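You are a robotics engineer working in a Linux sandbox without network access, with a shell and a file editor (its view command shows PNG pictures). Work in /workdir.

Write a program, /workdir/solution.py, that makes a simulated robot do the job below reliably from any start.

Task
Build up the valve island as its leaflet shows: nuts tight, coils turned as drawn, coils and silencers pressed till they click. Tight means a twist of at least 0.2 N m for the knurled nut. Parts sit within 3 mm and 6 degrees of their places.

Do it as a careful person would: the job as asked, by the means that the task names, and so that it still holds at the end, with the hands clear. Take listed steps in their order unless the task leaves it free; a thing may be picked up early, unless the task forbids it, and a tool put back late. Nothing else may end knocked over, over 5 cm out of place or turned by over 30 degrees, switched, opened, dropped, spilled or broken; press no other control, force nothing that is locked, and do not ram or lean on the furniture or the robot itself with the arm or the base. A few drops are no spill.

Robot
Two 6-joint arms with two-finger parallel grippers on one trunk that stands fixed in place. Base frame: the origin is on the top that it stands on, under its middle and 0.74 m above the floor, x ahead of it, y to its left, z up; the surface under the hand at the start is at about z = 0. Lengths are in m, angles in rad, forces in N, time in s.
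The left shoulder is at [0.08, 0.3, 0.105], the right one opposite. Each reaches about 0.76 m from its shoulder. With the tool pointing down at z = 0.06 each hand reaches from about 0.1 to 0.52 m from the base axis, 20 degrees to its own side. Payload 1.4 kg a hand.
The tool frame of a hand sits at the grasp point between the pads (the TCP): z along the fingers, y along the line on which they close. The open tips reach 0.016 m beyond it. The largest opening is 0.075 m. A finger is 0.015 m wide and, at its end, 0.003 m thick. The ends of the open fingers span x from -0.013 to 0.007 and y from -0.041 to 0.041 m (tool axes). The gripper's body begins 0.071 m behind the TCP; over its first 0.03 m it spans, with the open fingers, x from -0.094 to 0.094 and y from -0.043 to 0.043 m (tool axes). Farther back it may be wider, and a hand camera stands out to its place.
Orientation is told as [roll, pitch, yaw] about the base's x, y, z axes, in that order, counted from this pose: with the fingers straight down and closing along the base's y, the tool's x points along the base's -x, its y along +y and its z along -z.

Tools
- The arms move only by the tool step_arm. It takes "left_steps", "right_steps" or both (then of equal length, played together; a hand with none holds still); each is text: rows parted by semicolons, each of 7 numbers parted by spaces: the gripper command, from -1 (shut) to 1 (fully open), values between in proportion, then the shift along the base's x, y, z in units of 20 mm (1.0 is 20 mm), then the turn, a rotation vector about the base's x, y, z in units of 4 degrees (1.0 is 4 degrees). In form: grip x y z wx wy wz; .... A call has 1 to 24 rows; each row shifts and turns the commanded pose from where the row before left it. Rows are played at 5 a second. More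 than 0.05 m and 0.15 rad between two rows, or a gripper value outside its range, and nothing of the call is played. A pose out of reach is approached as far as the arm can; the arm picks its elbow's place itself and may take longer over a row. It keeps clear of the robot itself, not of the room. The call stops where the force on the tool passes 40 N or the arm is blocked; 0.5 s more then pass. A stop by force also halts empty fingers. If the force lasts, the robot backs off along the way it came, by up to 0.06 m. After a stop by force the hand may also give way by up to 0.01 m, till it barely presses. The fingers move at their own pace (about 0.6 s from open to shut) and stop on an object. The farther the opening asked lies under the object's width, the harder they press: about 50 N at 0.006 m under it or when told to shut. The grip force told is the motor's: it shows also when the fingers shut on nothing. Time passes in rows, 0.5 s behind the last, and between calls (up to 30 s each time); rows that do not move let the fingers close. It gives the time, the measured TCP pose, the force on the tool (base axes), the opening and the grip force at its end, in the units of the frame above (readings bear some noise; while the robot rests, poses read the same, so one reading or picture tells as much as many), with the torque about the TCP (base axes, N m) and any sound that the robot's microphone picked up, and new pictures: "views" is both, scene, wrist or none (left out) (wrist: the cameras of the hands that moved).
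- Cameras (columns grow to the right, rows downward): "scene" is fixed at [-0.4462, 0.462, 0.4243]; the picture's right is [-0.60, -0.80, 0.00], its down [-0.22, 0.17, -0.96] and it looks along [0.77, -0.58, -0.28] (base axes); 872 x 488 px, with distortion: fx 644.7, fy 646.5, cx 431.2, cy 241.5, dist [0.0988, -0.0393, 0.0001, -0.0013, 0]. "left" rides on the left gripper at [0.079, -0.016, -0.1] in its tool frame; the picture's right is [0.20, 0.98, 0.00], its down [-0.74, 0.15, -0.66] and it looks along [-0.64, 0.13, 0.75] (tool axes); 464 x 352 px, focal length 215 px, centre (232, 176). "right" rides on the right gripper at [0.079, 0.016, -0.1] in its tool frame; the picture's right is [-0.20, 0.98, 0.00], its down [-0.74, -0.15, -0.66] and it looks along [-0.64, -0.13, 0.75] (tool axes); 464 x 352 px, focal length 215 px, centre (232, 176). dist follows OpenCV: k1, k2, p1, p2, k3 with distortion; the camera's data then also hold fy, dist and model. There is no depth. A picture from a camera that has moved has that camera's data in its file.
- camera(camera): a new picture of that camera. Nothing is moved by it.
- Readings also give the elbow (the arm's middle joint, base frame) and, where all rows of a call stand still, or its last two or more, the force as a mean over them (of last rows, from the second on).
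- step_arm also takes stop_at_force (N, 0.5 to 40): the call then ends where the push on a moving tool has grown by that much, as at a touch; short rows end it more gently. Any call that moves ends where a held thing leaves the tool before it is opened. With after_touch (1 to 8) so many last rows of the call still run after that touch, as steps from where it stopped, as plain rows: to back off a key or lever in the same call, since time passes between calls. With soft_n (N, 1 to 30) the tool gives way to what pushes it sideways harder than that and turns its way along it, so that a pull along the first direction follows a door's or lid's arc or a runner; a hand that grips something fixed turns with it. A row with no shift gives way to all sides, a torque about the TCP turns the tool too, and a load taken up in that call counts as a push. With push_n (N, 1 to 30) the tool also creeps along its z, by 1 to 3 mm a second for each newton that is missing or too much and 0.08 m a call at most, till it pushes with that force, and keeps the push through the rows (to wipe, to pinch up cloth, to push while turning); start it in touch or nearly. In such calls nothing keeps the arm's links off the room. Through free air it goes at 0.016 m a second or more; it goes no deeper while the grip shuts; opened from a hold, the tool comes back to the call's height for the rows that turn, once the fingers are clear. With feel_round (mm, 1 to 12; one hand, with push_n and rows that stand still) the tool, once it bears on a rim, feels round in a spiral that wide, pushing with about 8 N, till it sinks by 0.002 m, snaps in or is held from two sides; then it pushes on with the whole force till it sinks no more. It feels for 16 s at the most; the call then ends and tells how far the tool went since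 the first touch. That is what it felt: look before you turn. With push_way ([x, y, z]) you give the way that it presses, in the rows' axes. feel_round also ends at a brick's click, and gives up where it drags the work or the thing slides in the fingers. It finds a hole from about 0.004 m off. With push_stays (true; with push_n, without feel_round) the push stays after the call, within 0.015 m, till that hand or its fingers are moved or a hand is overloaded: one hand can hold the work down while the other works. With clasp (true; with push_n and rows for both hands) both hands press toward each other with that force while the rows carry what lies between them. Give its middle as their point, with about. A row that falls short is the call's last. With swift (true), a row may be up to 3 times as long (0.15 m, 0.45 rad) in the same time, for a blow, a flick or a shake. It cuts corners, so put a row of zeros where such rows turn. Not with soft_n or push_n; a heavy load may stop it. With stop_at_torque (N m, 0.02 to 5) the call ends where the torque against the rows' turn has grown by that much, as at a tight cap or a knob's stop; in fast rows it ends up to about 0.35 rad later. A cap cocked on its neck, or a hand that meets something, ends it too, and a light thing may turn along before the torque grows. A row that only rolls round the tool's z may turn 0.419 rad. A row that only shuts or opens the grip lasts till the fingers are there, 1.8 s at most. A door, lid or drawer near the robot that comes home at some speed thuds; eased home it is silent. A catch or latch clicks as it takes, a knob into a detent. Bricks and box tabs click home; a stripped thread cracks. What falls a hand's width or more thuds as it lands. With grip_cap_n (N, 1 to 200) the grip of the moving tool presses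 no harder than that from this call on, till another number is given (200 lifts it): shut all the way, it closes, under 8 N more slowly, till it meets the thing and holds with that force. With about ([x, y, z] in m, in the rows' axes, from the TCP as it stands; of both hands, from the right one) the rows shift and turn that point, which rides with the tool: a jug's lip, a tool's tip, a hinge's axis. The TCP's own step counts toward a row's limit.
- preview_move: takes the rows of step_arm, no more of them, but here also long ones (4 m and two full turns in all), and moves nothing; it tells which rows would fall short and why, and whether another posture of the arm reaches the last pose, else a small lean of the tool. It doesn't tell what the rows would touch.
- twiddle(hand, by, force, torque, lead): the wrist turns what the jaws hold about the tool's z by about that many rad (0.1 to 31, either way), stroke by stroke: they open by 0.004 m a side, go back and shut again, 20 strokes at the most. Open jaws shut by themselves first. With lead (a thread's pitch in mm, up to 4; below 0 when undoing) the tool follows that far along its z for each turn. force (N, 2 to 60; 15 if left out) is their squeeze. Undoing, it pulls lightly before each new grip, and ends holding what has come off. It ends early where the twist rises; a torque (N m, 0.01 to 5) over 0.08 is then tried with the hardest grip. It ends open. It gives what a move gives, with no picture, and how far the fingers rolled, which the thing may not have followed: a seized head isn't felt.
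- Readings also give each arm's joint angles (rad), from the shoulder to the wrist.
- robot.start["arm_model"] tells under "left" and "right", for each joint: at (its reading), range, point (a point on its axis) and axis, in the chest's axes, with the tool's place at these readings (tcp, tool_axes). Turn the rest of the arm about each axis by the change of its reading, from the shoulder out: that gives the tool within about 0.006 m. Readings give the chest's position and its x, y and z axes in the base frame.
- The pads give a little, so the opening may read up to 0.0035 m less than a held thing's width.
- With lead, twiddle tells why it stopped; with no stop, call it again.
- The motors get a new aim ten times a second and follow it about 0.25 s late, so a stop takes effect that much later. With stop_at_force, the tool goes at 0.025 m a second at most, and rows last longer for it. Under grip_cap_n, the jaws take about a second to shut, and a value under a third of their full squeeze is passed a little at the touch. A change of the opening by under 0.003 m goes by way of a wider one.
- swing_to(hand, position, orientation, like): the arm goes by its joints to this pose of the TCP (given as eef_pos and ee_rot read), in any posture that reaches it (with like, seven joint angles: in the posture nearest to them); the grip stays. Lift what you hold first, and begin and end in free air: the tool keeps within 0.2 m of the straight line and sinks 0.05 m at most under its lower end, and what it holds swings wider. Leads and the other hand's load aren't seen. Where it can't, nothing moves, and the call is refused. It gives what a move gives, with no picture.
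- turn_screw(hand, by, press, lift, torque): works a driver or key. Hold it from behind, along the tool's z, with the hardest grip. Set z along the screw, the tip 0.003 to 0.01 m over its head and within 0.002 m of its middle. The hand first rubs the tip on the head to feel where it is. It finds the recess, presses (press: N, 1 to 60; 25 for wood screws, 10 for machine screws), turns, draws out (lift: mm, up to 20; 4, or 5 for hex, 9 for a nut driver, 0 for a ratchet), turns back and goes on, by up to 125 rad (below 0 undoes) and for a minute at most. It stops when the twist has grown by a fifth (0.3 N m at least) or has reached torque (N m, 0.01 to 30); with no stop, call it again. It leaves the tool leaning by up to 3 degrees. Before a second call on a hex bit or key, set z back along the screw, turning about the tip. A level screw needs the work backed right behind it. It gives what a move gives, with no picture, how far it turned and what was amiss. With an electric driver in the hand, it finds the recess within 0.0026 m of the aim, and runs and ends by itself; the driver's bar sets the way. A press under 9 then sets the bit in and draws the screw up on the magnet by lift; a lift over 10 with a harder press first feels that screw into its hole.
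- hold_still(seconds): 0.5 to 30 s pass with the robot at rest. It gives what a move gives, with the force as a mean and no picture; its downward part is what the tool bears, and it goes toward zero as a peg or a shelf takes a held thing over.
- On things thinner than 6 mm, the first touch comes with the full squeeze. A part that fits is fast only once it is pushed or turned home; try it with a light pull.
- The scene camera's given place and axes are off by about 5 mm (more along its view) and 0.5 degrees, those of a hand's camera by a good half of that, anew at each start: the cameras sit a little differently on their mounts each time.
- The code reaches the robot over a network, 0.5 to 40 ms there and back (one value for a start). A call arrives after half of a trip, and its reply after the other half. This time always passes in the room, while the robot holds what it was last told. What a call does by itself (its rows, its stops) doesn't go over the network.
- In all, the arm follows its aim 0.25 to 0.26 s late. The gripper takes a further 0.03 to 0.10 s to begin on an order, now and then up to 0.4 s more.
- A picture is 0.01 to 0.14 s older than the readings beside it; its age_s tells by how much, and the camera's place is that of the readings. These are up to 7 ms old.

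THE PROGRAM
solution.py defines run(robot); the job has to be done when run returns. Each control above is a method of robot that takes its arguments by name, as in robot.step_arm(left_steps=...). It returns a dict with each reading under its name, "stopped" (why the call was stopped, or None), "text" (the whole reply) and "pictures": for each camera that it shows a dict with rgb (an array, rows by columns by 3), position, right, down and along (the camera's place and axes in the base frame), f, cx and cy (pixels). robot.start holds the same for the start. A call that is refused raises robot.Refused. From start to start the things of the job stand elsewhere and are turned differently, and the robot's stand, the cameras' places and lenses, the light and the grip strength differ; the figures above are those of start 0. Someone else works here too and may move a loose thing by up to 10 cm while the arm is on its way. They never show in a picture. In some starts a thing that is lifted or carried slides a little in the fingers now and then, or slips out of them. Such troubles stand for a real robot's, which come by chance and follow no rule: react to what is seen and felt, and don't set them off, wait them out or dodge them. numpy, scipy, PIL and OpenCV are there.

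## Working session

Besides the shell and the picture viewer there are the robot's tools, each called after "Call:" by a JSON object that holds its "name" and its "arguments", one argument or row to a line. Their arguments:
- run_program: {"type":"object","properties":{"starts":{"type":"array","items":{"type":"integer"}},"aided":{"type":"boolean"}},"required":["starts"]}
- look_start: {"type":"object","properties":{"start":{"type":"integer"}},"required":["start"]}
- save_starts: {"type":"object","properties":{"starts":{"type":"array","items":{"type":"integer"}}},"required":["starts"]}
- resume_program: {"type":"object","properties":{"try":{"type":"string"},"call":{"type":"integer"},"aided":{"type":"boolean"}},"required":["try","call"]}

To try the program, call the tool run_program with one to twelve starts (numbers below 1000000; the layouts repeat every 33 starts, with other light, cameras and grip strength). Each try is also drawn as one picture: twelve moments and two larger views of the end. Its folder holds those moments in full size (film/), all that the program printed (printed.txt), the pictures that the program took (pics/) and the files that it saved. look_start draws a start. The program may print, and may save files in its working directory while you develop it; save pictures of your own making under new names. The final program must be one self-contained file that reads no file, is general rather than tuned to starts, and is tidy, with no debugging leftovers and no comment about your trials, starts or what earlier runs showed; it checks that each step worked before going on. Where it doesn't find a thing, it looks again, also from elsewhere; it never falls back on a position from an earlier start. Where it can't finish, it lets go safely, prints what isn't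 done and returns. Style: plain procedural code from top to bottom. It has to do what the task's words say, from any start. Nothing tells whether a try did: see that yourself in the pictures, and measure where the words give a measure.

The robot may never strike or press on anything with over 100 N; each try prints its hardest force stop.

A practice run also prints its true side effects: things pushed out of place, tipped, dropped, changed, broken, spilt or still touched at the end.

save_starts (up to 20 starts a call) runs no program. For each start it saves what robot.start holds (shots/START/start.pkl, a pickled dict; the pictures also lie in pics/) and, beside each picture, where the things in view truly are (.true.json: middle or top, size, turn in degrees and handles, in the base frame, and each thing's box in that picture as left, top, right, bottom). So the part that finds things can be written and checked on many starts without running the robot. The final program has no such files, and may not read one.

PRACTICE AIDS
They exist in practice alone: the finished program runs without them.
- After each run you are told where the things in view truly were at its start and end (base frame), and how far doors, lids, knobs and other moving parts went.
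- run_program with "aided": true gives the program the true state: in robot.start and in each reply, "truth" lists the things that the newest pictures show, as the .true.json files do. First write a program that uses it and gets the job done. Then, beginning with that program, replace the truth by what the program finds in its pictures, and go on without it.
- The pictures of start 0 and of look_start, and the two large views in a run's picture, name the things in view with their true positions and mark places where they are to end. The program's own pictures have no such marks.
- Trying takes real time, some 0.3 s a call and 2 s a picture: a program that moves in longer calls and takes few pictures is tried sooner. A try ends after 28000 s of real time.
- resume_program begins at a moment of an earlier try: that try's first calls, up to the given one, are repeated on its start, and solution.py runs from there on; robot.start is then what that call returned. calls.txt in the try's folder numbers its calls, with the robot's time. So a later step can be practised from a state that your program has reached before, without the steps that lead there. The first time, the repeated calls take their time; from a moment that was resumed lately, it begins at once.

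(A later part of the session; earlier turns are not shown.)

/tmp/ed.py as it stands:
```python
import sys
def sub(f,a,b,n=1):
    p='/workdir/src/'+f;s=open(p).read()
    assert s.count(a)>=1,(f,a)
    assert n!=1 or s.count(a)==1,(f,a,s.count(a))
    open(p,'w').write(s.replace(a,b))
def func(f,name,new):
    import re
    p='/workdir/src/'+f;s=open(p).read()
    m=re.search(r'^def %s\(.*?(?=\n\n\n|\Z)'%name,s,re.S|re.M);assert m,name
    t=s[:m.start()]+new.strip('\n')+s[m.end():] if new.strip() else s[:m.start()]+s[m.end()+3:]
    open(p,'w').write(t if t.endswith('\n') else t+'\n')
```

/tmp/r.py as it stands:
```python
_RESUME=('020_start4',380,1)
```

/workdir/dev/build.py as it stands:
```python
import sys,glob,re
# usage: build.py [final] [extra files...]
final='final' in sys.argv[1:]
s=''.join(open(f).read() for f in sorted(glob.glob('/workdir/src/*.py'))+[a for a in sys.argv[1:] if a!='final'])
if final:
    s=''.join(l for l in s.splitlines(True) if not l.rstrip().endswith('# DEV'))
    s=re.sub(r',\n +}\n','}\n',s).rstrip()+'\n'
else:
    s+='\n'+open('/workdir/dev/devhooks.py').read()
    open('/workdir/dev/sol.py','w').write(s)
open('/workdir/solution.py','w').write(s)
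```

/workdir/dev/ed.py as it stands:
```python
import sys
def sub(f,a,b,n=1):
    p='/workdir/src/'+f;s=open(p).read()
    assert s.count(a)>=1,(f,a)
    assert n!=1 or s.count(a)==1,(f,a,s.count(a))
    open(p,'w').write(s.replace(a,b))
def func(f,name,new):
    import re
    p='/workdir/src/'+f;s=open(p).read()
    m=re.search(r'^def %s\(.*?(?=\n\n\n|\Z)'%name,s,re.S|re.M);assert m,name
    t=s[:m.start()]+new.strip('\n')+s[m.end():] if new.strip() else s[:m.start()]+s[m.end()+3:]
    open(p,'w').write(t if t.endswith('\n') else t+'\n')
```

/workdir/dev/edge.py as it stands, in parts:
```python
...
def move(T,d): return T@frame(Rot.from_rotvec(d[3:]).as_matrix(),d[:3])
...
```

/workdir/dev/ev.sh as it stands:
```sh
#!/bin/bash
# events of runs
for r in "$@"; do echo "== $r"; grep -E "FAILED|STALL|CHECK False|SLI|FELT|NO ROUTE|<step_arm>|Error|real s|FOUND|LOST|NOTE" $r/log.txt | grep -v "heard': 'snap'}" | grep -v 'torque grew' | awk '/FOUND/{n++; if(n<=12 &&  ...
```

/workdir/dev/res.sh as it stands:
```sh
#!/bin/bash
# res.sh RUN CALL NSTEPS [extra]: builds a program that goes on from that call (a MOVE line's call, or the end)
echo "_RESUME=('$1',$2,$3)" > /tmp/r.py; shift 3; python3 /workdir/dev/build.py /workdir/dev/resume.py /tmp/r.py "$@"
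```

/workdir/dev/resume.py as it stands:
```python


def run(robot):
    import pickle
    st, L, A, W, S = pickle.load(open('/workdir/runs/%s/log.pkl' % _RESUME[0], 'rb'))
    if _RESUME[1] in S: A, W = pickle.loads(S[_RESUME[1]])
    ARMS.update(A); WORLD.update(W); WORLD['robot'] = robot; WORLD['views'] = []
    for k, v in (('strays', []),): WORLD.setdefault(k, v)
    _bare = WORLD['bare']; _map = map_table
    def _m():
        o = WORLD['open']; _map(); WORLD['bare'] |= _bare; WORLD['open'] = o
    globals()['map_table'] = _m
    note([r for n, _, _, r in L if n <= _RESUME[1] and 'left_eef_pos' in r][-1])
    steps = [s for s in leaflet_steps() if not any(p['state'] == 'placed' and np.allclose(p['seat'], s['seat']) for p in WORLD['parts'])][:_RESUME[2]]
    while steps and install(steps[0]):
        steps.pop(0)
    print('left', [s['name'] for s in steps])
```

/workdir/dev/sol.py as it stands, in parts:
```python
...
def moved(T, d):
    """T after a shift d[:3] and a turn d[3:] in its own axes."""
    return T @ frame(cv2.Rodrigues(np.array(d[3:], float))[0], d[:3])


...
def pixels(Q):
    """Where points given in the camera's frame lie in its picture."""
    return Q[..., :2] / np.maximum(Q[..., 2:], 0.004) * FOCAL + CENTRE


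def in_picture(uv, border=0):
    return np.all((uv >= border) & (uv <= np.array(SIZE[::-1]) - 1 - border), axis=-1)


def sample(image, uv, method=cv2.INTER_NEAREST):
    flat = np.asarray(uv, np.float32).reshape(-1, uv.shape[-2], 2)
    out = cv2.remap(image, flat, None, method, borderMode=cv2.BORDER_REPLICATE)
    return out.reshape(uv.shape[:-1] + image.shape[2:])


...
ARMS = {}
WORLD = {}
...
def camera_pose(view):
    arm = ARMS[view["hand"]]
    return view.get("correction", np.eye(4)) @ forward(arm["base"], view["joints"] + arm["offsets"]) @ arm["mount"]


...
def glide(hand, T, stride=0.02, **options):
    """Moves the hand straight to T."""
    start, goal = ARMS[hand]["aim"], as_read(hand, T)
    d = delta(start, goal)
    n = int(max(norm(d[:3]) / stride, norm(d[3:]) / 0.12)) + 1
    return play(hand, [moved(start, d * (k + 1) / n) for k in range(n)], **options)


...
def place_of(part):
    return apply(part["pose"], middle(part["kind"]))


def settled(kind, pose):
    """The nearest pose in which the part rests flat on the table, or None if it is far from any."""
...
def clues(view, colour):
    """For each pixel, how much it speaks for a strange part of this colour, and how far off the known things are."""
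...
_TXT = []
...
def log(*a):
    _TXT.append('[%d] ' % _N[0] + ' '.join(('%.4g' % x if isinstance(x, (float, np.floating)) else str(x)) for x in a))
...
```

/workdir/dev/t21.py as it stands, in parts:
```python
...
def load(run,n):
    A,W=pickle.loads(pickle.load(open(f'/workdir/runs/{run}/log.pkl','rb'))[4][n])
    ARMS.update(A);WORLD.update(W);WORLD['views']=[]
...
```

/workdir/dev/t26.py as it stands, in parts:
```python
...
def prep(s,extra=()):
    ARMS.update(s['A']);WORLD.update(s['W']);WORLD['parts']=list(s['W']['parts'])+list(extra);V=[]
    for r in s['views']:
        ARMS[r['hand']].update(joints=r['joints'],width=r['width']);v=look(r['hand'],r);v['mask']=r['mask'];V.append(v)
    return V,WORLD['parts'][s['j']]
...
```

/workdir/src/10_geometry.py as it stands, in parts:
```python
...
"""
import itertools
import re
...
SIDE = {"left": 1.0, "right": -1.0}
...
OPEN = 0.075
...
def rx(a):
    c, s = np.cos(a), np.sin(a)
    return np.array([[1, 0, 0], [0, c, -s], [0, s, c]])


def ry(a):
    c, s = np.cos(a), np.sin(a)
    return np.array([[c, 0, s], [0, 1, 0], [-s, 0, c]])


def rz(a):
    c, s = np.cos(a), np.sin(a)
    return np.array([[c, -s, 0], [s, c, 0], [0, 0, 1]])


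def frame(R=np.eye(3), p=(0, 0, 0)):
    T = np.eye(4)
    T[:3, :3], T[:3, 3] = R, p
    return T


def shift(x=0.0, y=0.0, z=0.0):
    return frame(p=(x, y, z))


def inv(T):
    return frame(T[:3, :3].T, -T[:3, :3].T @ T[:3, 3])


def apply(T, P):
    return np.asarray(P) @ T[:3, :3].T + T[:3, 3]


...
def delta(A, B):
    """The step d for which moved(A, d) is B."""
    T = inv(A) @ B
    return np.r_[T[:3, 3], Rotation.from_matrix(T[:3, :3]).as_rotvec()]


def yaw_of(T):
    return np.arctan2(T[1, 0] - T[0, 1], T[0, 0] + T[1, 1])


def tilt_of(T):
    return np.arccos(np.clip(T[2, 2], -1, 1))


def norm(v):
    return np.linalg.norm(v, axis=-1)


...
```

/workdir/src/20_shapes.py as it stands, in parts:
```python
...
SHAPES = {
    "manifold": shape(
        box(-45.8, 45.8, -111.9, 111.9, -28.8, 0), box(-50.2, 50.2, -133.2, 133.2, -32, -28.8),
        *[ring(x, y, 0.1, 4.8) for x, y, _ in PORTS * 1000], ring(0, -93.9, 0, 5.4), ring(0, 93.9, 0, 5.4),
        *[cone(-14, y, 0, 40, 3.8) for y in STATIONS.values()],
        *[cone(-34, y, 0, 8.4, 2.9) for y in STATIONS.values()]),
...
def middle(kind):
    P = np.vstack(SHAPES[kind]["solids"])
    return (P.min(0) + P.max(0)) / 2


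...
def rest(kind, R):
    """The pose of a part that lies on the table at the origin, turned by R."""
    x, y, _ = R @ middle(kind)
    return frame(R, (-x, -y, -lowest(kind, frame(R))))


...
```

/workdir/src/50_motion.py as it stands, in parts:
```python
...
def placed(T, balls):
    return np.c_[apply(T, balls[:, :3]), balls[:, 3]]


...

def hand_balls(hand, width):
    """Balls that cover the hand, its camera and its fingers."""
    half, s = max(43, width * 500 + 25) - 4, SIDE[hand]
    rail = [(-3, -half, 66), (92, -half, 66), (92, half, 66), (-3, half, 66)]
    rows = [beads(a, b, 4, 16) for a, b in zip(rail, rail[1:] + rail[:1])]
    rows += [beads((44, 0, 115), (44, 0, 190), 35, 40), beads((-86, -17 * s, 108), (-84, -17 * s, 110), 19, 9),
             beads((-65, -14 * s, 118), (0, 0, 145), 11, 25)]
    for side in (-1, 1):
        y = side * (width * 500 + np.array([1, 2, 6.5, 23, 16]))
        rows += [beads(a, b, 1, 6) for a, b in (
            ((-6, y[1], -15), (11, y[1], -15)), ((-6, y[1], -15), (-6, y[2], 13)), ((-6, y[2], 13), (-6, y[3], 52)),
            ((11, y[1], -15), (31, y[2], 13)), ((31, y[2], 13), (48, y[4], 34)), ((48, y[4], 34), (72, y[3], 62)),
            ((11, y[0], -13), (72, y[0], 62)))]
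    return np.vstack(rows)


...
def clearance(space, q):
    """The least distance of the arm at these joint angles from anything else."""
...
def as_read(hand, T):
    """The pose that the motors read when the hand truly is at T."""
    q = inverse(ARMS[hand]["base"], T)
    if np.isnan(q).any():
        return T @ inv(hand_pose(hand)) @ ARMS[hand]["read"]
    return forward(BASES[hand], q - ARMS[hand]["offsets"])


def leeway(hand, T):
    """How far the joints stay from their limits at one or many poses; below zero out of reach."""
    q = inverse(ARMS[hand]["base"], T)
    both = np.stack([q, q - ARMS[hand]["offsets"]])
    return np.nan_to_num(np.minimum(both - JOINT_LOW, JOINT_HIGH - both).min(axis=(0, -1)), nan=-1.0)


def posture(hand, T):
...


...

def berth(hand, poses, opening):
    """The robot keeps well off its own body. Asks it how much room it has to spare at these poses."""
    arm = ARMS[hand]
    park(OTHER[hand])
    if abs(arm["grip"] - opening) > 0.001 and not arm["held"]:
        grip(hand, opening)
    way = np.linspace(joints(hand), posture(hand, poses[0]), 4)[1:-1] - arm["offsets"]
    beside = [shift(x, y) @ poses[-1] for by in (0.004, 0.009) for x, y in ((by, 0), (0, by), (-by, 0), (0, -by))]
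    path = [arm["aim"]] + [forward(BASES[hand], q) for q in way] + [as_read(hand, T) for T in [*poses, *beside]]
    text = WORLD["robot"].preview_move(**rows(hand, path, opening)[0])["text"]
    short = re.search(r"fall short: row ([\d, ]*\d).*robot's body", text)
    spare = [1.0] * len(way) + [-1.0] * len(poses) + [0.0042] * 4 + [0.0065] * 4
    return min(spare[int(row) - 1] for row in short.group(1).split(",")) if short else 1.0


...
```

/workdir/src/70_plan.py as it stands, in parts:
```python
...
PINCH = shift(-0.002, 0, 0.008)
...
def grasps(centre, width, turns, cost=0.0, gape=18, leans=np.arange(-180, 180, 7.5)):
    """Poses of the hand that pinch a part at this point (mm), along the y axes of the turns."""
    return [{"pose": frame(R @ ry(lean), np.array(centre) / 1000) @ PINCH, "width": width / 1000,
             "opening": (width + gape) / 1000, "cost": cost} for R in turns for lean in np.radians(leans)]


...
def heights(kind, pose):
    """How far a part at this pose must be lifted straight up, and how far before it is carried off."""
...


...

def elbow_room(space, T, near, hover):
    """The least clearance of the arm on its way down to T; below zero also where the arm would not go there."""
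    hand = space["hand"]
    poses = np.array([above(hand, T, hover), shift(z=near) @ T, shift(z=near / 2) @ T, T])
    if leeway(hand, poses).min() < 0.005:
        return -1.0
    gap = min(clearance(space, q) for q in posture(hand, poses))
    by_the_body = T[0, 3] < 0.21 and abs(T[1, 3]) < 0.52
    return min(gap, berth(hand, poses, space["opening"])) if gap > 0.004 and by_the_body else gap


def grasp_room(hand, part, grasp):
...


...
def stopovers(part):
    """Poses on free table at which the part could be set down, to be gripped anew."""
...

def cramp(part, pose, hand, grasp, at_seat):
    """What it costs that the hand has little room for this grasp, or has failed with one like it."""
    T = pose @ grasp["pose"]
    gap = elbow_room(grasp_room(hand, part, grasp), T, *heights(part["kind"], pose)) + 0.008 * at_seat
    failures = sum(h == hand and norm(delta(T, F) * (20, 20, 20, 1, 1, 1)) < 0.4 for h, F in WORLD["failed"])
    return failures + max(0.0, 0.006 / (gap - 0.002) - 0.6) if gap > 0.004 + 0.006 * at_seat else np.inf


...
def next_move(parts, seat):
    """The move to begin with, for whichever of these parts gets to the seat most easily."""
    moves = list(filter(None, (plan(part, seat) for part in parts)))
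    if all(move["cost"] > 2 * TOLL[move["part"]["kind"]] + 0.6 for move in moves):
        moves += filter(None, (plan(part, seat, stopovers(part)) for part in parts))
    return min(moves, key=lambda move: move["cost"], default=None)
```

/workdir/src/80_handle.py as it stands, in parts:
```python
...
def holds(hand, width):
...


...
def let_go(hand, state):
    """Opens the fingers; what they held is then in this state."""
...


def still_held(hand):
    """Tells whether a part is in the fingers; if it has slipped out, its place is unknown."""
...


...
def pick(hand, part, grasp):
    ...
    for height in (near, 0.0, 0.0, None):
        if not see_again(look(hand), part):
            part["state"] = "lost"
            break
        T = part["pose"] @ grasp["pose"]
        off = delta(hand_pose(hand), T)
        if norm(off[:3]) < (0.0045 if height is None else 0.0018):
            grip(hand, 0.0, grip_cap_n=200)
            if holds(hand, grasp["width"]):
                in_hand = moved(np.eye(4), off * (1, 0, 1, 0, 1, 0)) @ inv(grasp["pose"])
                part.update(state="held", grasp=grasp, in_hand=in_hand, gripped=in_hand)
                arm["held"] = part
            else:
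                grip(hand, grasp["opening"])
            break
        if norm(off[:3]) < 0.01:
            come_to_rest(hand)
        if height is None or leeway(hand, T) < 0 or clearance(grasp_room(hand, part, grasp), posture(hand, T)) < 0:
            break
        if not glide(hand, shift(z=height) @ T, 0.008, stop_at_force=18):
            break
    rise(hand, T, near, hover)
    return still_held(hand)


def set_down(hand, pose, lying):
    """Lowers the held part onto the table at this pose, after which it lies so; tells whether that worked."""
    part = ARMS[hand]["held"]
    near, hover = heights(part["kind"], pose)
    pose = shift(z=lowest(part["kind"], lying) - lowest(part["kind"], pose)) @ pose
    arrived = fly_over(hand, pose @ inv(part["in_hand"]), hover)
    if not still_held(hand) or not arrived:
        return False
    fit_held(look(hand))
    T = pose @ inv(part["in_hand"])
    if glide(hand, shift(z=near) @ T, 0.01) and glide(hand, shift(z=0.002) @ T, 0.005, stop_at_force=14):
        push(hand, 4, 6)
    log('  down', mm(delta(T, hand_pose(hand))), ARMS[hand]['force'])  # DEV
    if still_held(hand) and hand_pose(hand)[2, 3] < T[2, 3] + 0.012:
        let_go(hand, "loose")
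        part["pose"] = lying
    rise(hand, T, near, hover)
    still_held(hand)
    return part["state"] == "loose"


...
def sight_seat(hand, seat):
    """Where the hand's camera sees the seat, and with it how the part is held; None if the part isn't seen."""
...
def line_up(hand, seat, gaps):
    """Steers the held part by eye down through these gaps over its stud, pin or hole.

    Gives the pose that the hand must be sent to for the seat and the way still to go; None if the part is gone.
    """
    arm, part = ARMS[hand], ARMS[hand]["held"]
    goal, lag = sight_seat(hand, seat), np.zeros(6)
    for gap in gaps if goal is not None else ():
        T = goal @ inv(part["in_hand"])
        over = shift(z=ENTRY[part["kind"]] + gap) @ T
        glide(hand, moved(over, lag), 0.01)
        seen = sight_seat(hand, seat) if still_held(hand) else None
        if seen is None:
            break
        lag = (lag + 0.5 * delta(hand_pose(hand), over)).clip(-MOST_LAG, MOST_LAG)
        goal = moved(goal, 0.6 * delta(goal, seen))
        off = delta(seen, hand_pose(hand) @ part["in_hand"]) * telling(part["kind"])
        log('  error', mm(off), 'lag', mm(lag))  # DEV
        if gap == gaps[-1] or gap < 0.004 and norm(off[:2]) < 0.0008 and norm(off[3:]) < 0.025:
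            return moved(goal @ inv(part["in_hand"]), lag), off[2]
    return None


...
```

```bash
cd /workdir; cat > src/75_odd.py <<'EOF'
# ---------------------------------------------------------------- getting a part out of an awkward place

def skin(kind):
    """Points on a part's surface, and the normals there."""
    points, normals = [], []
    for P, E in zip(SHAPES[kind]["solids"], SHAPES[kind]["planes"]):
        size = np.ptp(P, axis=0)
        rays = WORLD["chance"].normal(size=(int(20000 * norm(size)), 3)) * size
        nearness = rays @ E[:, :3].T / -(E @ np.r_[P.mean(0), 1])
        points.append(P.mean(0) + rays / nearness.max(1, keepdims=True))
        normals.append(E[nearness.argmax(1), :3])
    return np.vstack(points), np.vstack(normals)


def odd_grasps(part):
    """Grasps drawn by chance, anywhere on the part, in which both pads meet it about squarely."""
    chance, (points, normals), out = WORLD["chance"], skin(part["kind"]), []
    for yaw, lean, roll, gape in chance.uniform((-np.pi, -1.05, -0.8, 0.006), (np.pi, 0.8, 0.8, 0.016), (15000, 4)):
        turn = part["pose"][:3, :3].T @ rz(yaw) @ ry(lean) @ rx(roll * abs(roll))
        pose = frame(turn, chance.choice(points)) @ PINCH
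        (x, y, z), facing = apply(inv(pose), points).T, normals @ turn[:, 1]
        inside = np.min([x + 0.005, z + 0.015, 0.017 + 0.57 * z - 0.82 * x], axis=0)
        low, high, on_pad = y[inside > 0].min(), y[inside > 0].max(), (inside > 0.002) & (z < 0.005)
        square = min((-facing * on_pad * (y < low + 0.0015)).max(), (facing * on_pad * (y > high - 0.0015)).max())
        opening = 0.003 * np.ceil((high - low + gape) / 0.003)
        if square > 0.9 and opening <= OPEN:
            lever = norm(apply(PINCH @ inv(pose), middle(part["kind"]))[::2])
            out.append({"pose": pose @ shift(y=(low + high) / 2), "width": high - low, "slack": 0.4 * (high - low),
                        "opening": opening, "cost": 15 * (1 - square) + 30 * lever + lean ** 2 + 0.008 / gape})
    return out


def odd_move(part):
    """A move that takes a part to free table by any grasp for which there is room, however it then comes to lie."""
    kind, start, options = part["kind"], part["pose"], []
    for hand, grasp in itertools.product(SIDE, odd_grasps(part)):
        T = start @ grasp["pose"]
        if leeway(hand, T) > 0.02 and not over_foot_plate(hand, T, grasp["opening"]):
            gap = clearance(dict(grasp_room(hand, part, grasp), floor=-0.001), posture(hand, T))
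            if gap > 0.001:
                options.append((grasp["cost"] + 2 * failures(hand, T) + 0.004 / gap, hand, grasp))
    log('  odd options', len(options))  # DEV
    goals = [frame(rz(yaw_of(T)), T[:3, 3] * (1, 1, 0)) @ rest(kind, start[:3, :3]) for T in stopovers(part)[:300]]
    for cost, hand, grasp in sorted(options, key=lambda option: option[0])[:400]:
        space = grasp_room(hand, part, grasp)
        if elbow_room(space, start @ grasp["pose"], *heights(kind, start), least=0.0) > 0:
            gaps = [min(0.2 * leeway(hand, T), goal[0, 3] - 0.16, clearance(dict(space, floor=-1), posture(hand, T)))
                    if leeway(hand, shift(z=0.06) @ T) > 0 else -1.0 for goal, T in zip(goals, goals @ grasp["pose"])]
            if max(gaps, default=0) > 0.01:
                goal = goals[np.argmax(gaps)]
                return {"part": part, "hand": hand, "grasp": grasp, "start": start, "goal": goal, "rest": goal,
                        "last": False, "cost": cost}
    return None


EOF
cat > /tmp/e.py <<'EOF'
from ed import *
sub('50_motion.py','''def berth(hand, poses, opening):
    """The robot keeps well off its own body. Asks it how much room it has to spare at these poses."""
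    arm = ARMS[hand]
''','''def over_foot_plate(hand, T, opening):
    """The robot keeps its hands 6 cm above the plates on which its arms stand."""
    P = placed(as_read(hand, T), hand_balls(hand, opening))[:, :3]
    return np.all(np.abs(np.abs(P) - (0.06, 0.3, 0)) < (0.036, 0.1, 0.06), axis=1).any()


def berth(hand, poses, opening):
    """The robot keeps well off its own body. Asks it how much room it has to spare at these poses."""
    arm = ARMS[hand]
    if over_foot_plate(hand, poses[-1], opening):
        return -1.0
''')
sub('50_motion.py','def hand_balls(hand, width):','@functools.lru_cache(maxsize=256)\ndef hand_balls(hand, width):')
sub('10_geometry.py','import itertools','import functools\nimport itertools')
sub('70_plan.py','def elbow_room(space, T, near, hover):','def elbow_room(space, T, near, hover, least=0.004):')
sub('70_plan.py','if gap > 0.004 and by_the_body','if gap > least and by_the_body')
sub('70_plan.py','''"opening": (width + gape) / 1000, "cost": cost}''','''"slack": 0.004, "opening": (width + gape) / 1000, "cost": cost}''')
sub('70_plan.py','''def cramp(part''','''def failures(hand, T):
    """How often the hand has failed at about this pose."""
    return sum(h == hand and norm(delta(T, F) * (20, 20, 20, 1, 1, 1)) < 0.4 for h, F in WORLD["failed"])


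def cramp(part''')
sub('70_plan.py','''    failures = sum(h == hand and norm(delta(T, F) * (20, 20, 20, 1, 1, 1)) < 0.4 for h, F in WORLD["failed"])
    return failures + max''','''    return failures(hand, T) + max''')
sub('70_plan.py','''    return min(moves, key=lambda move: move["cost"], default=None)''','''    return min(moves or filter(None, map(odd_move, parts)), key=lambda move: move["cost"], default=None)''')
func('80_handle.py','holds','''def holds(hand, width, slack=0.004):
    return abs(ARMS[hand]["width"] + 0.001 - width) < slack''')
sub('80_handle.py','holds(hand, grasp["width"])','holds(hand, grasp["width"], grasp["slack"])')
sub('80_handle.py','''        let_go(hand, "loose")
        part["pose"] = lying''','''        let_go(hand, "lost" if settled(part["kind"], lying) is None else "loose")
        part["pose"] = lying''')
sub('80_handle.py','posture(hand, T)) < 0:\n            break','posture(hand, T)) < -0.002:\n            break')
EOF
cd dev; PYTHONPATH=. python3 /tmp/e.py; cd ..; dev/res.sh 022_start17 157 1; cat > dev/t40.py <<'EOF'
from t21 import *
np.set_printoptions(precision=3,suppress=True,linewidth=200)
for run,kind in (('022_start17','valve'),('022_start7','silencer')):
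    st,L,A,W,S=pickle.load(open(f'/workdir/runs/{run}/log.pkl','rb'))
    ARMS.update(A);WORLD.update(W)
    part=[p for p in WORLD['parts'] if p['kind']==kind and p['state']=='loose'][0]
    print(place_of(part),part['pose'][:3,:3],[(t['name'],t['centre'],t.get('yaw'),t.get('tilt')) for t in [r for _,_,_,r in L if r.get('truth')][-1]['truth'] if kind in t['name']])
    t0=time.time();m=odd_move(part);print(sol._TXT[-1],time.time()-t0)
    if m:
        T=m['start']@m['grasp']['pose'];print(m['hand'],m['cost'],m['grasp']['width'],m['grasp']['opening'],T[:3,3],np.degrees([tilt_of(T),yaw_of(T)]),m['goal'][:3,3],(m['grasp']['pose']@inv(PINCH))[:3,3],as_read(m['hand'],T)[:3,3])
EOF
cd dev; OMP_NUM_THREADS=1 timeout 500 python3 t40.py
```

```text
[0.134 0.215 0.025] [[-0.514 -0.858 -0.001]
 [ 0.858 -0.514 -0.002]
 [ 0.001 -0.002  1.   ]] [('blue valve', [0.24, 0.13, 0.058], -90.0, 0), ('yellow valve', [0.24, 0.08, 0.058], -90.0, 0), ('red valve', [0.132, 0.21, 0.026], 31.0, 0)]
[0]   odd options 176 3.7982428073883057
left 1.4895120159280584 0.010531135624804913 0.024 [0.124 0.239 0.05 ] [18.149 -2.224] [0.25 0.43 0.  ] [ 0.026 -0.004  0.042] [0.125 0.241 0.053]
[0.101 0.21  0.009] [[-0.084  0.158  0.984]
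 [ 0.013  0.987 -0.157]
 [-0.996  0.    -0.085]] [('silencer', [0.098, 0.208, 0.009], 91.0, 97), ('silencer', [0.24, 0.324, 0.043], -22.0, 0), ('silencer stand', [0.315, 0.455, 0.009], -90.0, 0)]
[0]   odd options 27 4.491547107696533
left 2.2985320222439154 0.01727274190626843 0.033 [0.103 0.208 0.022] [  9.106 -19.284] [ 0.263 -0.003  0.011] [-0.006 -0.001  0.027] [0.102 0.208 0.024]
```

Call:
{"name": "resume_program", "arguments": {
  "try": "022_start17",
  "call": 157,
  "aided": true
}}

```text
start 17: the program ran to its end; ended at 374 s after 54 calls; force stops 0; side effects: none; picture: runs/024_start17/film.png
truly, at the start (base frame, m): blue valve middle [0.098, 0.464, 0.026], turned 100.0 degrees; yellow valve middle [0.329, 0.439, 0.026], turned -167.0 degrees; red valve middle [0.132, 0.21, 0.026], turned 31.0 degrees; knurled nut middle [0.352, 0.048, 0.008], turned -42.0 degrees; solenoid coil middle [0.234, -0.241, 0.013], turned -26.0 degrees; solenoid coil middle [0.098, 0.046, 0.013], turned -19.0 degrees; knurled nut middle [0.143, -0.037, 0.008], turned 161.0 degrees; solenoid coil middle [0.381, -0.214, 0.013], turned -98.0 degrees; silencer middle [0.361, 0.169, 0.022], turned -97.0 degrees; silencer middle [0.367, 0.125, 0.022], turned 37.0 degrees; silencer stand middle [0.315, 0.305, 0.009], turned -90.0 degrees; leaflet middle [0.53, 0.098, 0.133], turned -87.0 degrees; notebook middle [0.59, 0.55, 0.007], turned -82.0 degrees
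truly, at the end (base frame, m): blue valve middle [0.24, 0.131, 0.058], turned -89.0 degrees; yellow valve middle [0.24, 0.08, 0.058], turned -90.0 degrees; red valve middle [0.24, 0.03, 0.058], turned -90.0 degrees; knurled nut middle [0.352, 0.048, 0.008], turned -42.0 degrees; solenoid coil middle [0.234, -0.241, 0.013], turned -26.0 degrees; knurled nut middle [0.277, -0.105, 0.008], turned 173.0 degrees; solenoid coil middle [0.098, 0.046, 0.013], turned -19.0 degrees; knurled nut middle [0.143, -0.037, 0.008], turned 161.0 degrees; solenoid coil middle [0.381, -0.214, 0.013], turned -98.0 degrees; silencer middle [0.367, 0.125, 0.022], turned 37.0 degrees; leaflet middle [0.53, 0.098, 0.133], turned -87.0 degrees
left []
```

```bash
cd /workdir; N=14 dev/ev.sh runs/024_start17; grep -n "odd\|MOVE\|again\|held\|down" runs/024_start17/log.txt | cut -c1-200 | head -30; dev/res.sh 022_start7 766 1
```

```text
== runs/024_start17
[54] real s 67.51 cpu 8.904
3:[8]   odd options 157
5:[10] MOVE valve left cost 1.566 last False from [133.94 215.33  24.92] to [249.94 440.     0.08] w 0.027 lean 36.09
7:[12]   again valve [-1.5  5.6  0.8  0.3 -0.1 -0. ] dz 0.2032 score 0.7968 seen 1
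9:[14]   again valve [-0.4 -0.5 -0.2 -0.4  0.2  0.3] dz -0.02404 score 0.8897 seen 0.9539
11:[16]   again valve [-0.5 -0.1 -0.4  0.  -0.1 -0.1] dz -0.4618 score 0.8322 seen 0.8922
17:[22]   held [-0.6 -0.2  0.5  0.3  0.4 -1. ] 0.8413 106
21:[25]   down [-2.7  2.5 -5.9 -1.2  1.3  0.5] [-0.8 -0.9  3.9]
25:[28] MOVE valve left cost 3.467 last True from [250.   440.    25.58] to [243.22  29.98  32.02] w 0.046 lean 15.07
27:[30]   again valve [ 3.5  4.2 -0.4  0.2  0.3  0.2] dz -0.3501 score 0.9536 seen 1
29:[32]   again valve [-0.4  0.4 -0.5 -0.8  0.1  0.3] dz -0.8761 score 0.8991 seen 1
31:[34]   again valve [-0.4 -0.2 -0.1 -0.3  0.   0.1] dz -0.9767 score 0.8479 seen 1
37:[40]   held [-0.3 -0.2  1.2  0.2 -0.1  0.4] 0.8033 147
40:[42]   held [-0.   0.  -0.  -0.1 -0.  -0. ] 0.8216 152
44:[44]   held [ 0.  -0.   0.   0.   0.1  0. ] 0.827 153
48:[46]   held [ 0.1  0.  -0.1 -0.   0.   0. ] 0.8361 153
52:[48]   held [ 0. -0.  0.  0.  0. -0.] 0.8306 152
```

Call:
{"name": "resume_program", "arguments": {
  "try": "022_start7",
  "call": 766,
  "aided": true
}}

```text
start 7: the program ran to its end; ended at 1531 s after 114 calls; force stops 2, the hardest at 64 N; side effects: air silencer is still touched; picture: runs/025_start7/film.png
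truly, at the start (base frame, m): blue valve middle [0.067, 0.464, 0.026], turned 38.0 degrees; yellow valve middle [0.284, 0.641, 0.026], turned 4.0 degrees; red valve middle [0.388, 0.285, 0.026], turned 19.0 degrees; knurled nut middle [0.39, 0.189, 0.008], turned 46.0 degrees; solenoid coil middle [0.377, -0.047, 0.013], turned -67.0 degrees; knurled nut middle [0.238, -0.142, 0.008], turned 114.0 degrees; solenoid coil middle [0.375, 0.064, 0.013], turned -73.0 degrees; knurled nut middle [0.183, -0.097, 0.008], turned -51.0 degrees; solenoid coil middle [0.08, 0.087, 0.013], turned 30.0 degrees; silencer middle [0.158, 0.366, 0.022], turned 108.0 degrees; silencer middle [0.292, 0.382, 0.022], turned 38.0 degrees; leaflet middle [0.552, 0.288, 0.133], turned -93.0 degrees; silencer stand middle [0.315, 0.455, 0.009], turned -90.0 degrees
truly, at the end (base frame, m): blue valve middle [0.24, 0.28, 0.058], turned -90.0 degrees; yellow valve middle [0.24, 0.23, 0.058], turned -90.0 degrees; red valve middle [0.24, 0.18, 0.058], turned -90.0 degrees; knurled nut middle [0.226, 0.28, 0.068], turned 124.0 degrees; solenoid coil middle [0.276, 0.28, 0.073], turned -91.0 degrees; knurled nut middle [0.226, 0.18, 0.068], turned 24.0 degrees; solenoid coil middle [0.276, 0.23, 0.073], turned -90.0 degrees; knurled nut middle [0.226, 0.23, 0.068], turned 77.0 degrees; solenoid coil middle [0.276, 0.18, 0.073], turned -90.0 degrees; silencer middle [0.226, 0.317, 0.075], turned 63.0 degrees; silencer middle [0.24, 0.324, 0.043], turned -22.0 degrees; silencer stand middle [0.315, 0.455, 0.009], turned -90.0 degrees; leaflet middle [0.552, 0.288, 0.133], turned -93.0 degrees
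left ['left silencer']
```

```bash
cd /workdir; cut -c1-190 runs/025_start7/log.txt | head -90
```

```text
[9]   odd options 20
[10] play left 1 {} lag [ 0.3 -0.3  0.3 -0.1 -0.1  0. ] F [ 0.2  0.8 -0.5] T [ 0.05 -0.03 -0.02] w 0.0274 0
[11] MOVE silencer left cost 2.579 last False from [100.86 209.73   8.85] to [238.18  21.44  10.81] w 0.027 lean -5.925
[12] play left 19 {} lag [-0.8  0.2  0.5 -0.2 -0.1 -0. ] F [-0.2 -1.8  0.8] T [ 0.    0.06 -0.02] w 0.0274 0
[13]   again silencer [ 0.3 -1.5  1.   1.6  0.   0.1] dz -0.5009 score 0.7905 seen 1
[14] play left 7 {'stop_at_force': 18} lag [ 0.2  0.7  0.5  0.  -0.3  0.3] F [-0.2 -2.   2. ] T [ 0.03  0.03 -0.01] w 0.0274 0.1
[15]   again silencer [-1.9 -0.8 -1.3 -0.6 -0.1  0.1] dz 1.521 score 0.8559 seen 1
[16] play left 3 {'stop_at_force': 18} lag [ 0.1  0.4  0.6 -0.  -0.2  0. ] F [-0.6 -0.1  1.1] T [-0.02  0.02 -0.02] w 0.0274 0.1
[17]   again silencer [-0.4 -0.5 -0.5  0.2  0.   0.1] dz 1.91 score 0.8134 seen 1
[18] play left 1 {'grip_cap_n': 200} lag [-0.1  0.2  0.6 -0.  -0.2  0. ] F [ 0.4 -0.7 -0.2] T [ 0.    0.01 -0.01] w 0.0132 50.9
[19] play left 4 {} lag [ 2.  -0.8 -2.3  0.  -0.5  0.3] F [-0.6  0.6 -8.1] T [-0.07 -0.14  0.05] w 0.0129 51.3
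[20]    <step_arm> {'stopped': 'stopped in row 3 (left hand): the held thing left the tool; the commanded pose is now the measured one'}
[20] play left 3 {} lag [-6.1  3.5  1.8  0.4  1.5 -0.5] F [-0.1  0.9 -0.8] T [-0.03  0.03  0.01] w 0 35.8
[20]   SLIPPED [126.83 184.8   88.59]
[21] play left 1 {} lag [-0.1 -0.   0.   0.  -0.   0.1] F [ 0.2 -0.2  0.1] T [ 0.01  0.02 -0.01] w 0.0271 0
[21]   PICK FAILED
[22] play left 11 {} lag [-0.3 -0.2 -0.8 -0.2  0.  -0.1] F [ 0.1  0.2 -0.7] T [-0.01 -0.04  0.01] w 0.0749 0
[24] play left 12 {} lag [-0.8  1.  -0.   0.1 -0.   0.1] F [-1.5  1.9 -1.1] T [ 0.02 -0.03  0.02] w 0.0749 0
[25] FOUND yellow silencer [111.39 203.69  21.91] tilt 0.06469 3.712 0.9206
[26] play left 1 {} lag [ 0.1 -0.2 -0.   0.1  0.1 -0.1] F [-0.2  0.2 -0.4] T [0.01 0.   0.  ] w 0.0347 0
[37] MOVE silencer left cost 4.983 last True from [111.39 203.69  21.91] to [242.22 325.04  21.02] w 0.034 lean -0.06091
[38] play left 9 {} lag [ 0.5 -0.2 -0.1 -0.2 -0.  -0.3] F [ 1.  -1.4  0.1] T [ 0.05 -0.03  0.01] w 0.0347 0
[39]   again silencer [ 0.1  0.7  0.1 -0.1 -0.2  1.8] dz 0.06447 score 0.8667 seen 1
[40] play left 7 {'stop_at_force': 18} lag [-0.6 -0.6  0.1  0.3 -0.1  0.2] F [ 1.1 -0.9  0.4] T [-0.02 -0.04  0.01] w 0.0347 0.1
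[41]   again silencer [-0.9 -0.5  1.2 -0.1  0.2  0. ] dz 1.215 score 0.8889 seen 1
[42] play left 3 {'stop_at_force': 18} lag [-0.6 -0.3  0.1  0.1 -0.1  0. ] F [ 0.2 -0.5  0.7] T [ 0.03 -0.05  0.02] w 0.0347 0
[43]   again silencer [ 1.  -0.4 -0.2 -0.  -0.1 -0. ] dz 0.9873 score 0.9138 seen 1
[44] play left 1 {'grip_cap_n': 200} lag [-0.7 -0.2  0.2  0.2  0.1  0. ] F [ 0.1 -0.5  0.8] T [0.01 0.04 0.02] w 0.0149 51.4
[45] play left 4 {} lag [-0.   0.1 -0.4 -0.1 -0.1 -0. ] F [ 0.4 -0.2 -2.3] T [-0.01 -0.01  0.03] w 0.0149 51
[46] play left 3 {} lag [ 0.4 -1.1  0.1 -0.1 -0.2 -0.1] F [-1.2  1.3 -1.8] T [-0.02 -0.01 -0.03] w 0.0149 51.3
[47] play left 24 {} lag [-0.6  0.4 -0.1  0.4 -0.2  0.3] F [-0.9 -0.2 -0.3] T [-0.01  0.03  0.05] w 0.0149 51.1
[48] play left 1 {} lag [-1.2  0.7  3.8  0.3 -0.2  0.5] F [ 1.4  0.1 17.5] T [ 0.12 -0.16  0.03] w 0.0149 51
[49]   held [ 0.1  0.2 -0.2 -0.1 -0.6  0. ] 0.8113 43
[49]   island [ 0.   1.5 -1.1  0.5  0.1 -0.1] 0.9053 822
[50]    <step_arm> {'stopped': 'stopped in row 3 (left hand): the force on the tool passed its limit at 64 N (the readings are from after the stop); the commanded pose is now the measured on
[50] play left 3 {} lag [-12.1   0.8  19.   -0.5   2.2   0. ] F [ 0.6  0.7 12.2] T [ 0.13 -0.18 -0.04] w 0.0149 51.2
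[51]   SLID
[51]   held [ -4.2  -0.1   5.3   0.3 -13.9   0. ] 0.8929 50
[51]   island [-0.1  1.2 -0.9  0.5 -0.  -0.4] 0.8981 961
[51]   error [ -8.2   0.4  45.   -0.3 -11.7   0. ] lag [ 5.   0.  -5.   0.3 -1.1 -0. ]
[52] play left 5 {} lag [-28.6   3.1   4.7   0.7   7.3   0.4] F [-8.5 -4.5  1. ] T [-0.07  0.18  0.03] w 0.0149 50.9
[53]   SLID
[53]   held [ -0.9   0.6 -12.9  -1.4 -25.1  -0.2] 0.6522 45
[53]   island [ 2.9  1.9 -1.4  0.5 -0.3 -0.2] 0.836 1004
[53]   error [-21.6   1.8  10.1  -0.6 -18.5   0. ] lag [ 5.  -1.  -3.3 -0.  -1.7 -0.2]
[54]    <step_arm> {'stopped': 'stopped in row 4 (left hand): the force on the tool passed its limit at 43 N (the readings are from after the stop); the commanded pose is now the measured on
[54] play left 4 {} lag [-31.    3.1  -0.1  -0.3  -0.3   0.9] F [1.5 0.8 1.2] T [-0.07  0.02 -0.02] w 0.0145 51.3
[55]   SLID
[55]   held [ 3.7  0.4  4.5 -0.2  1.8 -0.1] 0.7121 47
[55]   island [-0.3  1.5  0.5  0.3  0.2 -0. ] 0.842 842
[55]   error [-15.    1.2  26.3   0.1  -0.6   0. ] lag [ 5.  -1.6 -1.7  0.2 -0.7 -0.6]
[56]    <step_arm> {'left hand out of reach, approached as far as the arm can': 'row 1 (row 1: joint 4 at its end (1 is at the shoulder); short by 0.009 m and 0.0 rad)'}
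[56] play left 3 {} lag [-25.9   4.2   2.8  -0.4   0.1   1. ] F [-0.1 -1.3  0.8] T [-0.08  0.06  0.02] w 0.0145 50.9
[57]   held [ 0.1  0.1 -0.  -0.2  0.7 -0. ] 0.7424 49
[57]   island [-0.1  1.7  0.3  0.3  0.1 -0.1] 0.8488 848
[57]   error [-15.5   1.2  26.1   0.    0.    0. ] lag [ 5.  -2.4 -2.3  0.3 -0.4 -0.8]
[58]    <step_arm> {'left hand out of reach, approached as far as the arm can': 'row 1 (row 1: joint 4 at its end (1 is at the shoulder); short by 0.009 m and 0.017 rad)'}
[58] play left 3 {} lag [-25.5   4.8   3.8  -0.7   0.5   1.3] F [ 0.9 -1.3  0.4] T [-0.03  0.04 -0.02] w 0.0145 50.7
[59]   held [-0.   0.   0.  -0.1 -0.1 -0. ] 0.7313 49
[59]   island [-0.1  1.6  0.3  0.2  0.1 -0.2] 0.8385 836
[59]   error [-15.5   1.2  26.2   0.   -0.1   0. ] lag [ 5.  -3.2 -3.   0.5 -0.4 -1. ]
[60] play left 19 {'stop_at_force': 12} lag [-32.8   6.2  14.6  -1.    0.4   1.7] F [ 1.1 -2.   0.6] T [-0.06  0.07  0.  ] w 0.0145 50.6
[60]   lowered 26.09 
[61]   held [0.  0.  0.1 0.1 0.  0. ] 0.7077 46
[61]   island [-0.1  1.7  0.4  0.3  0.2 -0.1] 0.8189 814
[61]   STALL [-15.4   1.4  26.1   0.1  -0.1   0.7] [  9.54   1.44 -12.39]
[62] play left 1 {} lag [0. 0. 0. 0. 0. 0.] F [ 0.  -0.3  0.1] T [-0.06  0.07 -0.03] w 0.0145 50.9
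[63]    <step_arm> {'left hand out of reach, approached as far as the arm can': 'row 1 (row 1: joint 4 at its end (1 is at the shoulder); short by 0.019 m and 0.07 rad)'}
[63] play left 2 {} lag [-35.6   8.1   9.4   2.2   8.6   1. ] F [-0.2 -0.5  0.6] T [-0.05  0.07  0.  ] w 0.0145 50.6
[64]   held [ 0.   0.  -0.  -0.  -0.1 -0. ] 0.7273 48
[64]   island [-0.1  1.7  0.4  0.3  0.2 -0.1] 0.8394 836
[65]    <step_arm> {'left hand out of reach, approached as far as the arm can': 'row 1 (row 1: joint 4 at its end (1 is at the shoulder); short by 0.008 m and 0.0 rad)'}
[65] play left 2 {} lag [-16.2   2.   -3.8  -0.4  -0.1   0.6] F [ 0.2 -0.7  0.5] T [-0.03  0.08 -0.05] w 0.0145 51.1
[66]   held [-0.  0.  0.  0. -0.  0.] 0.7231 47
[66]   island [-0.1  1.6  0.3  0.3  0.1 -0.1] 0.8414 838
[66]   error [-15.3   1.5  26.1   0.1  -0.2   0. ] lag [ 5.  -0.8  1.9  0.2  0.1 -0.3]
[67]    <step_arm> {'left hand out of reach, approached as far as the arm can': 'row 1 (row 1: joint 4 at its end (1 is at the shoulder); short by 0.008 m and 0.0 rad)'}
[67] play left 3 {} lag [-24.3   3.2  -1.7  -0.6  -0.2   0.9] F [-0.6 -1.  -0.3] T [-0.04  0.07 -0.04] w 0.0145 51.1
[68]   held [ 0.  -0.  -0.  -0.   0.2 -0. ] 0.6923 45
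[68]   island [-0.1  1.6  0.3  0.3  0.2 -0.1] 0.8343 831
[68]   error [-15.5   1.4  26.    0.1   0.    0. ] lag [ 5.  -1.6  1.7  0.4  0.1 -0.6]
[69]    <step_arm> {'left hand out of reach, approached as far as the arm can': 'row 1 (row 1: joint 4 at its end (1 is at the shoulder); short by 0.008 m and 0.0 rad)'}
[69] play left 3 {} lag [-24.7   4.   -1.1  -0.8  -0.    1.2] F [-0.2 -0.4  0.1] T [-0.03  0.07 -0.01] w 0.0145 51.1
[70]   held [ 0.  0.  0. -0.  0. -0.] 0.6923 45
[70]   island [-0.1  1.6  0.3  0.3  0.2 -0.1] 0.8323 829
[70]   error [-15.5   1.4  26.    0.    0.1   0. ] lag [ 5.  -2.5  1.3  0.6  0.1 -0.9]
[71]    <step_arm> {'left hand out of reach, approached as far as the arm can': 'row 1 (row 1: joint 4 at its end (1 is at the shoulder); short by 0.008 m and 0.017 rad)'}
[71] play left 3 {} lag [-25.    4.8  -0.5  -1.    0.1   1.5] F [-0.5 -0.3 -0.4] T [-0.03  0.1  -0.01] w 0.0145 50.1
[72]   held [-0.  -0.   0.   0.2 -0.5  0. ] 0.7612 51
[72]   island [-0.2  1.7  0.3  0.3  0.1 -0.1] 0.8313 828
```

```bash
cd /workdir; N=30 dev/ev.sh runs/022_start7; grep -n "MOVE sil\|OFF SEAT sil\|CHECK\|FOUND yellow sil" runs/022_start7/log.txt | tail -12 | cut -c1-200; cd dev; OMP_NUM_THREADS=1 timeout 100 python3 -c "
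from t21 import *
st,L,A,W,S=pickle.load(open('/workdir/runs/022_start7/log.pkl','rb'))
for p in W['parts']: print(p['kind'],p['state'],None if p['pose'] is None else place_of(p).round(3), p.get('seat') is not None and p['seat'][:3,3])
"
```

```text
== runs/022_start7
[117]   SLID
[140]   SLID
[278]   SLID
[361]   SLID
[453]    <step_arm> {'stopped': 'stopped in row 2 (left hand): the held thing left the tool; the commanded pose is now the measured one'}
[453]   SLIPPED [368.32  59.71  56.5 ]
[454]   PICK FAILED
[458] FOUND grey coil [373.83  62.01  13.36] tilt 0.02671 8.605 0.9612
[537]   SLIPPED [83.89 78.29 92.02]
[538]   PICK FAILED
[542] FOUND grey coil [80.22 49.98 13.89] tilt 90.01 3.966 0.7647
[674]   SLIPPED [241.61 138.15  98.69]
[675]   PUT FAILED
[757] FOUND yellow silencer [100.81 209.74   8.85] tilt 94.88 3.485 0.8249
[766] NOTE no move right silencer [('loose', array([100.81, 209.74,   8.85]))]
[766] real s 949.3 cpu 84.57
185:[173]   CHECK True
294:[257]   CHECK True
415:[348]   CHECK True
534:[438]   CHECK True
590:[488]   CHECK True
623:[514]   CHECK True
736:[633]   CHECK True
738:[636] MOVE silencer left cost 4.224 last True from [295.39 384.09  21.63] to [242.22 325.04  20.52] w 0.034 lean -0.04176
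774:[661]   OFF SEAT silencer [-0.   0.   0.9 -0.2  0.1 -0. ] 0.7573 78
775:[661]   CHECK True
776:[663] MOVE silencer left cost 4.238 last True from [159.23 367.65  21.56] to [241.56 137.04  20.52] w 0.034 lean -0.01289
839:[757] FOUND yellow silencer [100.81 209.74   8.85] tilt 94.88 3.485 0.8249
valve placed [0.242 0.281 0.058] [0.   0.05 0.  ]
valve placed [0.242 0.231 0.058] [0. 0. 0.]
valve placed [0.242 0.181 0.058] [ 0.   -0.05  0.  ]
nut placed [0.228 0.281 0.068] [-0.014  0.05   0.028]
nut placed [0.228 0.181 0.068] [-0.014 -0.05   0.028]
nut placed [0.228 0.231 0.068] [-0.014  0.     0.028]
coil placed [0.278 0.231 0.073] [0.028 0.    0.028]
coil placed [0.278 0.181 0.073] [ 0.028 -0.05   0.028]
coil placed [0.278 0.281 0.073] [0.028 0.05  0.028]
silencer placed [0.242 0.325 0.042] [ 0.      0.094  -0.0115]
silencer loose [0.101 0.21  0.009] False
stand loose [0.314 0.457 0.01 ] False
```

View /workdir/runs/025_start7/v0049_island.jpg

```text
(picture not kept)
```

```bash
cd /workdir; sed -i "s/np.allclose(p\['seat'\], s\['seat'\])/np.allclose(p['seat'], s['seat'], atol=0.002)/" dev/resume.py
cat > /tmp/e.py <<'EOF'
from ed import *
sub('80_handle.py','''        glide(hand, moved(over, lag), 0.01)
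        seen = sight_seat(hand, seat) if still_held(hand) else None
''','''        arrived = glide(hand, moved(over, lag), 0.01, stop_at_force=18)
        seen = sight_seat(hand, seat) if still_held(hand) and arrived else None
''')
EOF
cd dev; PYTHONPATH=. python3 /tmp/e.py; cd ..; python3 dev/build.py
cat > dev/t41.py <<'EOF'
from t26 import *
D=pickle.load(open('drops019.pkl','rb'));G=pickle.load(open('drops019_true.pkl','rb'))
def case(i):
    s=D[i];g=G[i];V,part=prep(s,g['extra'])
    for v,c in zip(V,g['corr']): v['correction']=c
    return V,part,g['pose']
if __name__=='__main__':
  for i in G:
    V,part,true=case(i);kind=part['kind'];c=place_of(part);tp=apply(true,middle(kind))
    P=np.mgrid[-.14:.14:.004,-.14:.14:.004,.008:.11:.004].reshape(3,-1).T+c*(1,1,0)
    P=P[:len(P)//1000*1000].reshape(-1,1000,3)
    out=[]
    C=[(inv(camera_pose(v)),clues(v,part['colour'])) for v in V]
    for sg in (3,5,7):
        E=[]
        for into,cl in C:
            Q=apply(into,P);uv=pixels(Q)
            e=sample(cv2.GaussianBlur(cl[...,0],(0,0),sg),uv);d=sample(cl[...,1].copy(),uv)
            E.append((e*(Q[...,2]<d+.003)*in_picture(uv)).ravel())
        sc=np.mean(E,0);F=P.reshape(-1,3);rank=None
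        for k in range(30):
            b=sc.argmax();
            if norm(F[b]-tp)<.016: rank=(k,round(norm(F[b]-tp)*1e3),round(float(sc[b]),2));break
            sc[norm(F-F[b])<.016]=-9
        out.append(rank)
    print(i,kind,len(V),(apply(inv(WORLD['manifold']),tp)*1e3).round(),round(np.degrees(tilt_of(true))),'dist from last',round(norm((tp-c)[:2])*1e3),out,flush=True)
EOF
cd dev; ls *.pkl; OMP_NUM_THREADS=1 timeout 550 python3 t41.py
```

```text
c8.pkl
drops019.pkl
drops019_true.pkl
layouts.pkl
t1.pkl
t16.pkl
t28.pkl
t28s.pkl
0 nut 4 [14. 25. 13.] 86 dist from last 36 [(0, 16, 0.66), (0, 12, 0.42), (0, 12, 0.17)]
1 nut 4 [-41.  28.  13.] 88 dist from last 38 [(0, 12, 0.62), (0, 12, 0.38), (0, 6, 0.16)]
2 nut 4 [-33. -62.  36.] 2 dist from last 22 [(0, 8, 0.59), (0, 6, 0.45), (0, 4, 0.31)]
6 silencer 4 [-7. 86. 22.] 1 dist from last 10 [(1, 5, 0.66), (0, 14, 0.66), (0, 14, 0.39)]
8 nut 4 [13. 27. 31.] 44 dist from last 36 [(0, 13, 0.89), (0, 13, 0.68), (0, 4, 0.48)]
9 nut 4 [-14.   0.  44.] 0 dist from last 50 [(10, 16, 0.25), (23, 15, 0.05), None]
10 coil 4 [26. 25. 37.] 24 dist from last 25 [(2, 15, 0.7), (0, 13, 0.91), (0, 13, 0.69)]
12 coil 4 [ 58. -37.  18.] 80 dist from last 27 [(17, 15, 0.58), (16, 14, 0.44), (3, 13, 0.57)]
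15 nut 4 [33. 27. 13.] 87 dist from last 51 [(0, 9, 0.7), (0, 11, 0.32), (1, 2, 0.06)]
16 nut 4 [-7. 29. 13.] 86 dist from last 24 [(2, 15, 0.65), (2, 15, 0.46), (2, 15, 0.26)]
17 nut 4 [ -6. -74.  12.] 90 dist from last 26 [(5, 7, 0.41), (3, 12, 0.35), (2, 13, 0.21)]
22 nut 4 [-14.  50.  44.] 2 dist from last 47 [(6, 13, 0.23), (24, 12, 0.03), None]
24 coil 4 [ 74. -21.   9.] 10 dist from last 45 [None, None, (17, 12, 0.06)]
25 coil 4 [36.  1. 42.] 0 dist from last 2 [(2, 16, 0.83), (0, 16, 0.83), (2, 11, 0.52)]
26 silencer 4 [ 2. 75. 23.] 3 dist from last 16 [(1, 4, 0.65), (0, 13, 0.42), (0, 6, 0.16)]
27 silencer 4 [  34. -100.   10.] 100 dist from last 35 [(0, 7, 1.26), (0, 7, 1.12), (0, 3, 0.87)]
28 nut 4 [ 8. 22. 32.] 44 dist from last 34 [(1, 6, 0.7), (1, 6, 0.51), (2, 1, 0.33)]
32 coil 4 [  8. -52.  51.] 85 dist from last 26 [(0, 10, 1.15), (0, 10, 0.94), (0, 6, 0.76)]
33 nut 4 [-2. 26. 38.] 116 dist from last 28 [(0, 12, 0.72), (0, 9, 0.51), (0, 4, 0.38)]
34 nut 4 [-37. -21.  12.] 88 dist from last 32 [(4, 7, 0.27), (5, 14, 0.14), (6, 14, 0.04)]
35 nut 4 [-14. -50.  43.] 0 dist from last 2 [(0, 7, 0.78), (0, 13, 0.52), (0, 9, 0.36)]
37 coil 4 [ 39. -24.  41.] 0 dist from last 25 [(1, 12, 1.09), (1, 12, 0.93), (0, 12, 0.8)]
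39 silencer 4 [-0. 83. 23.] 1 dist from last 10 [(0, 14, 0.98), (0, 10, 0.72), (0, 10, 0.4)]
```

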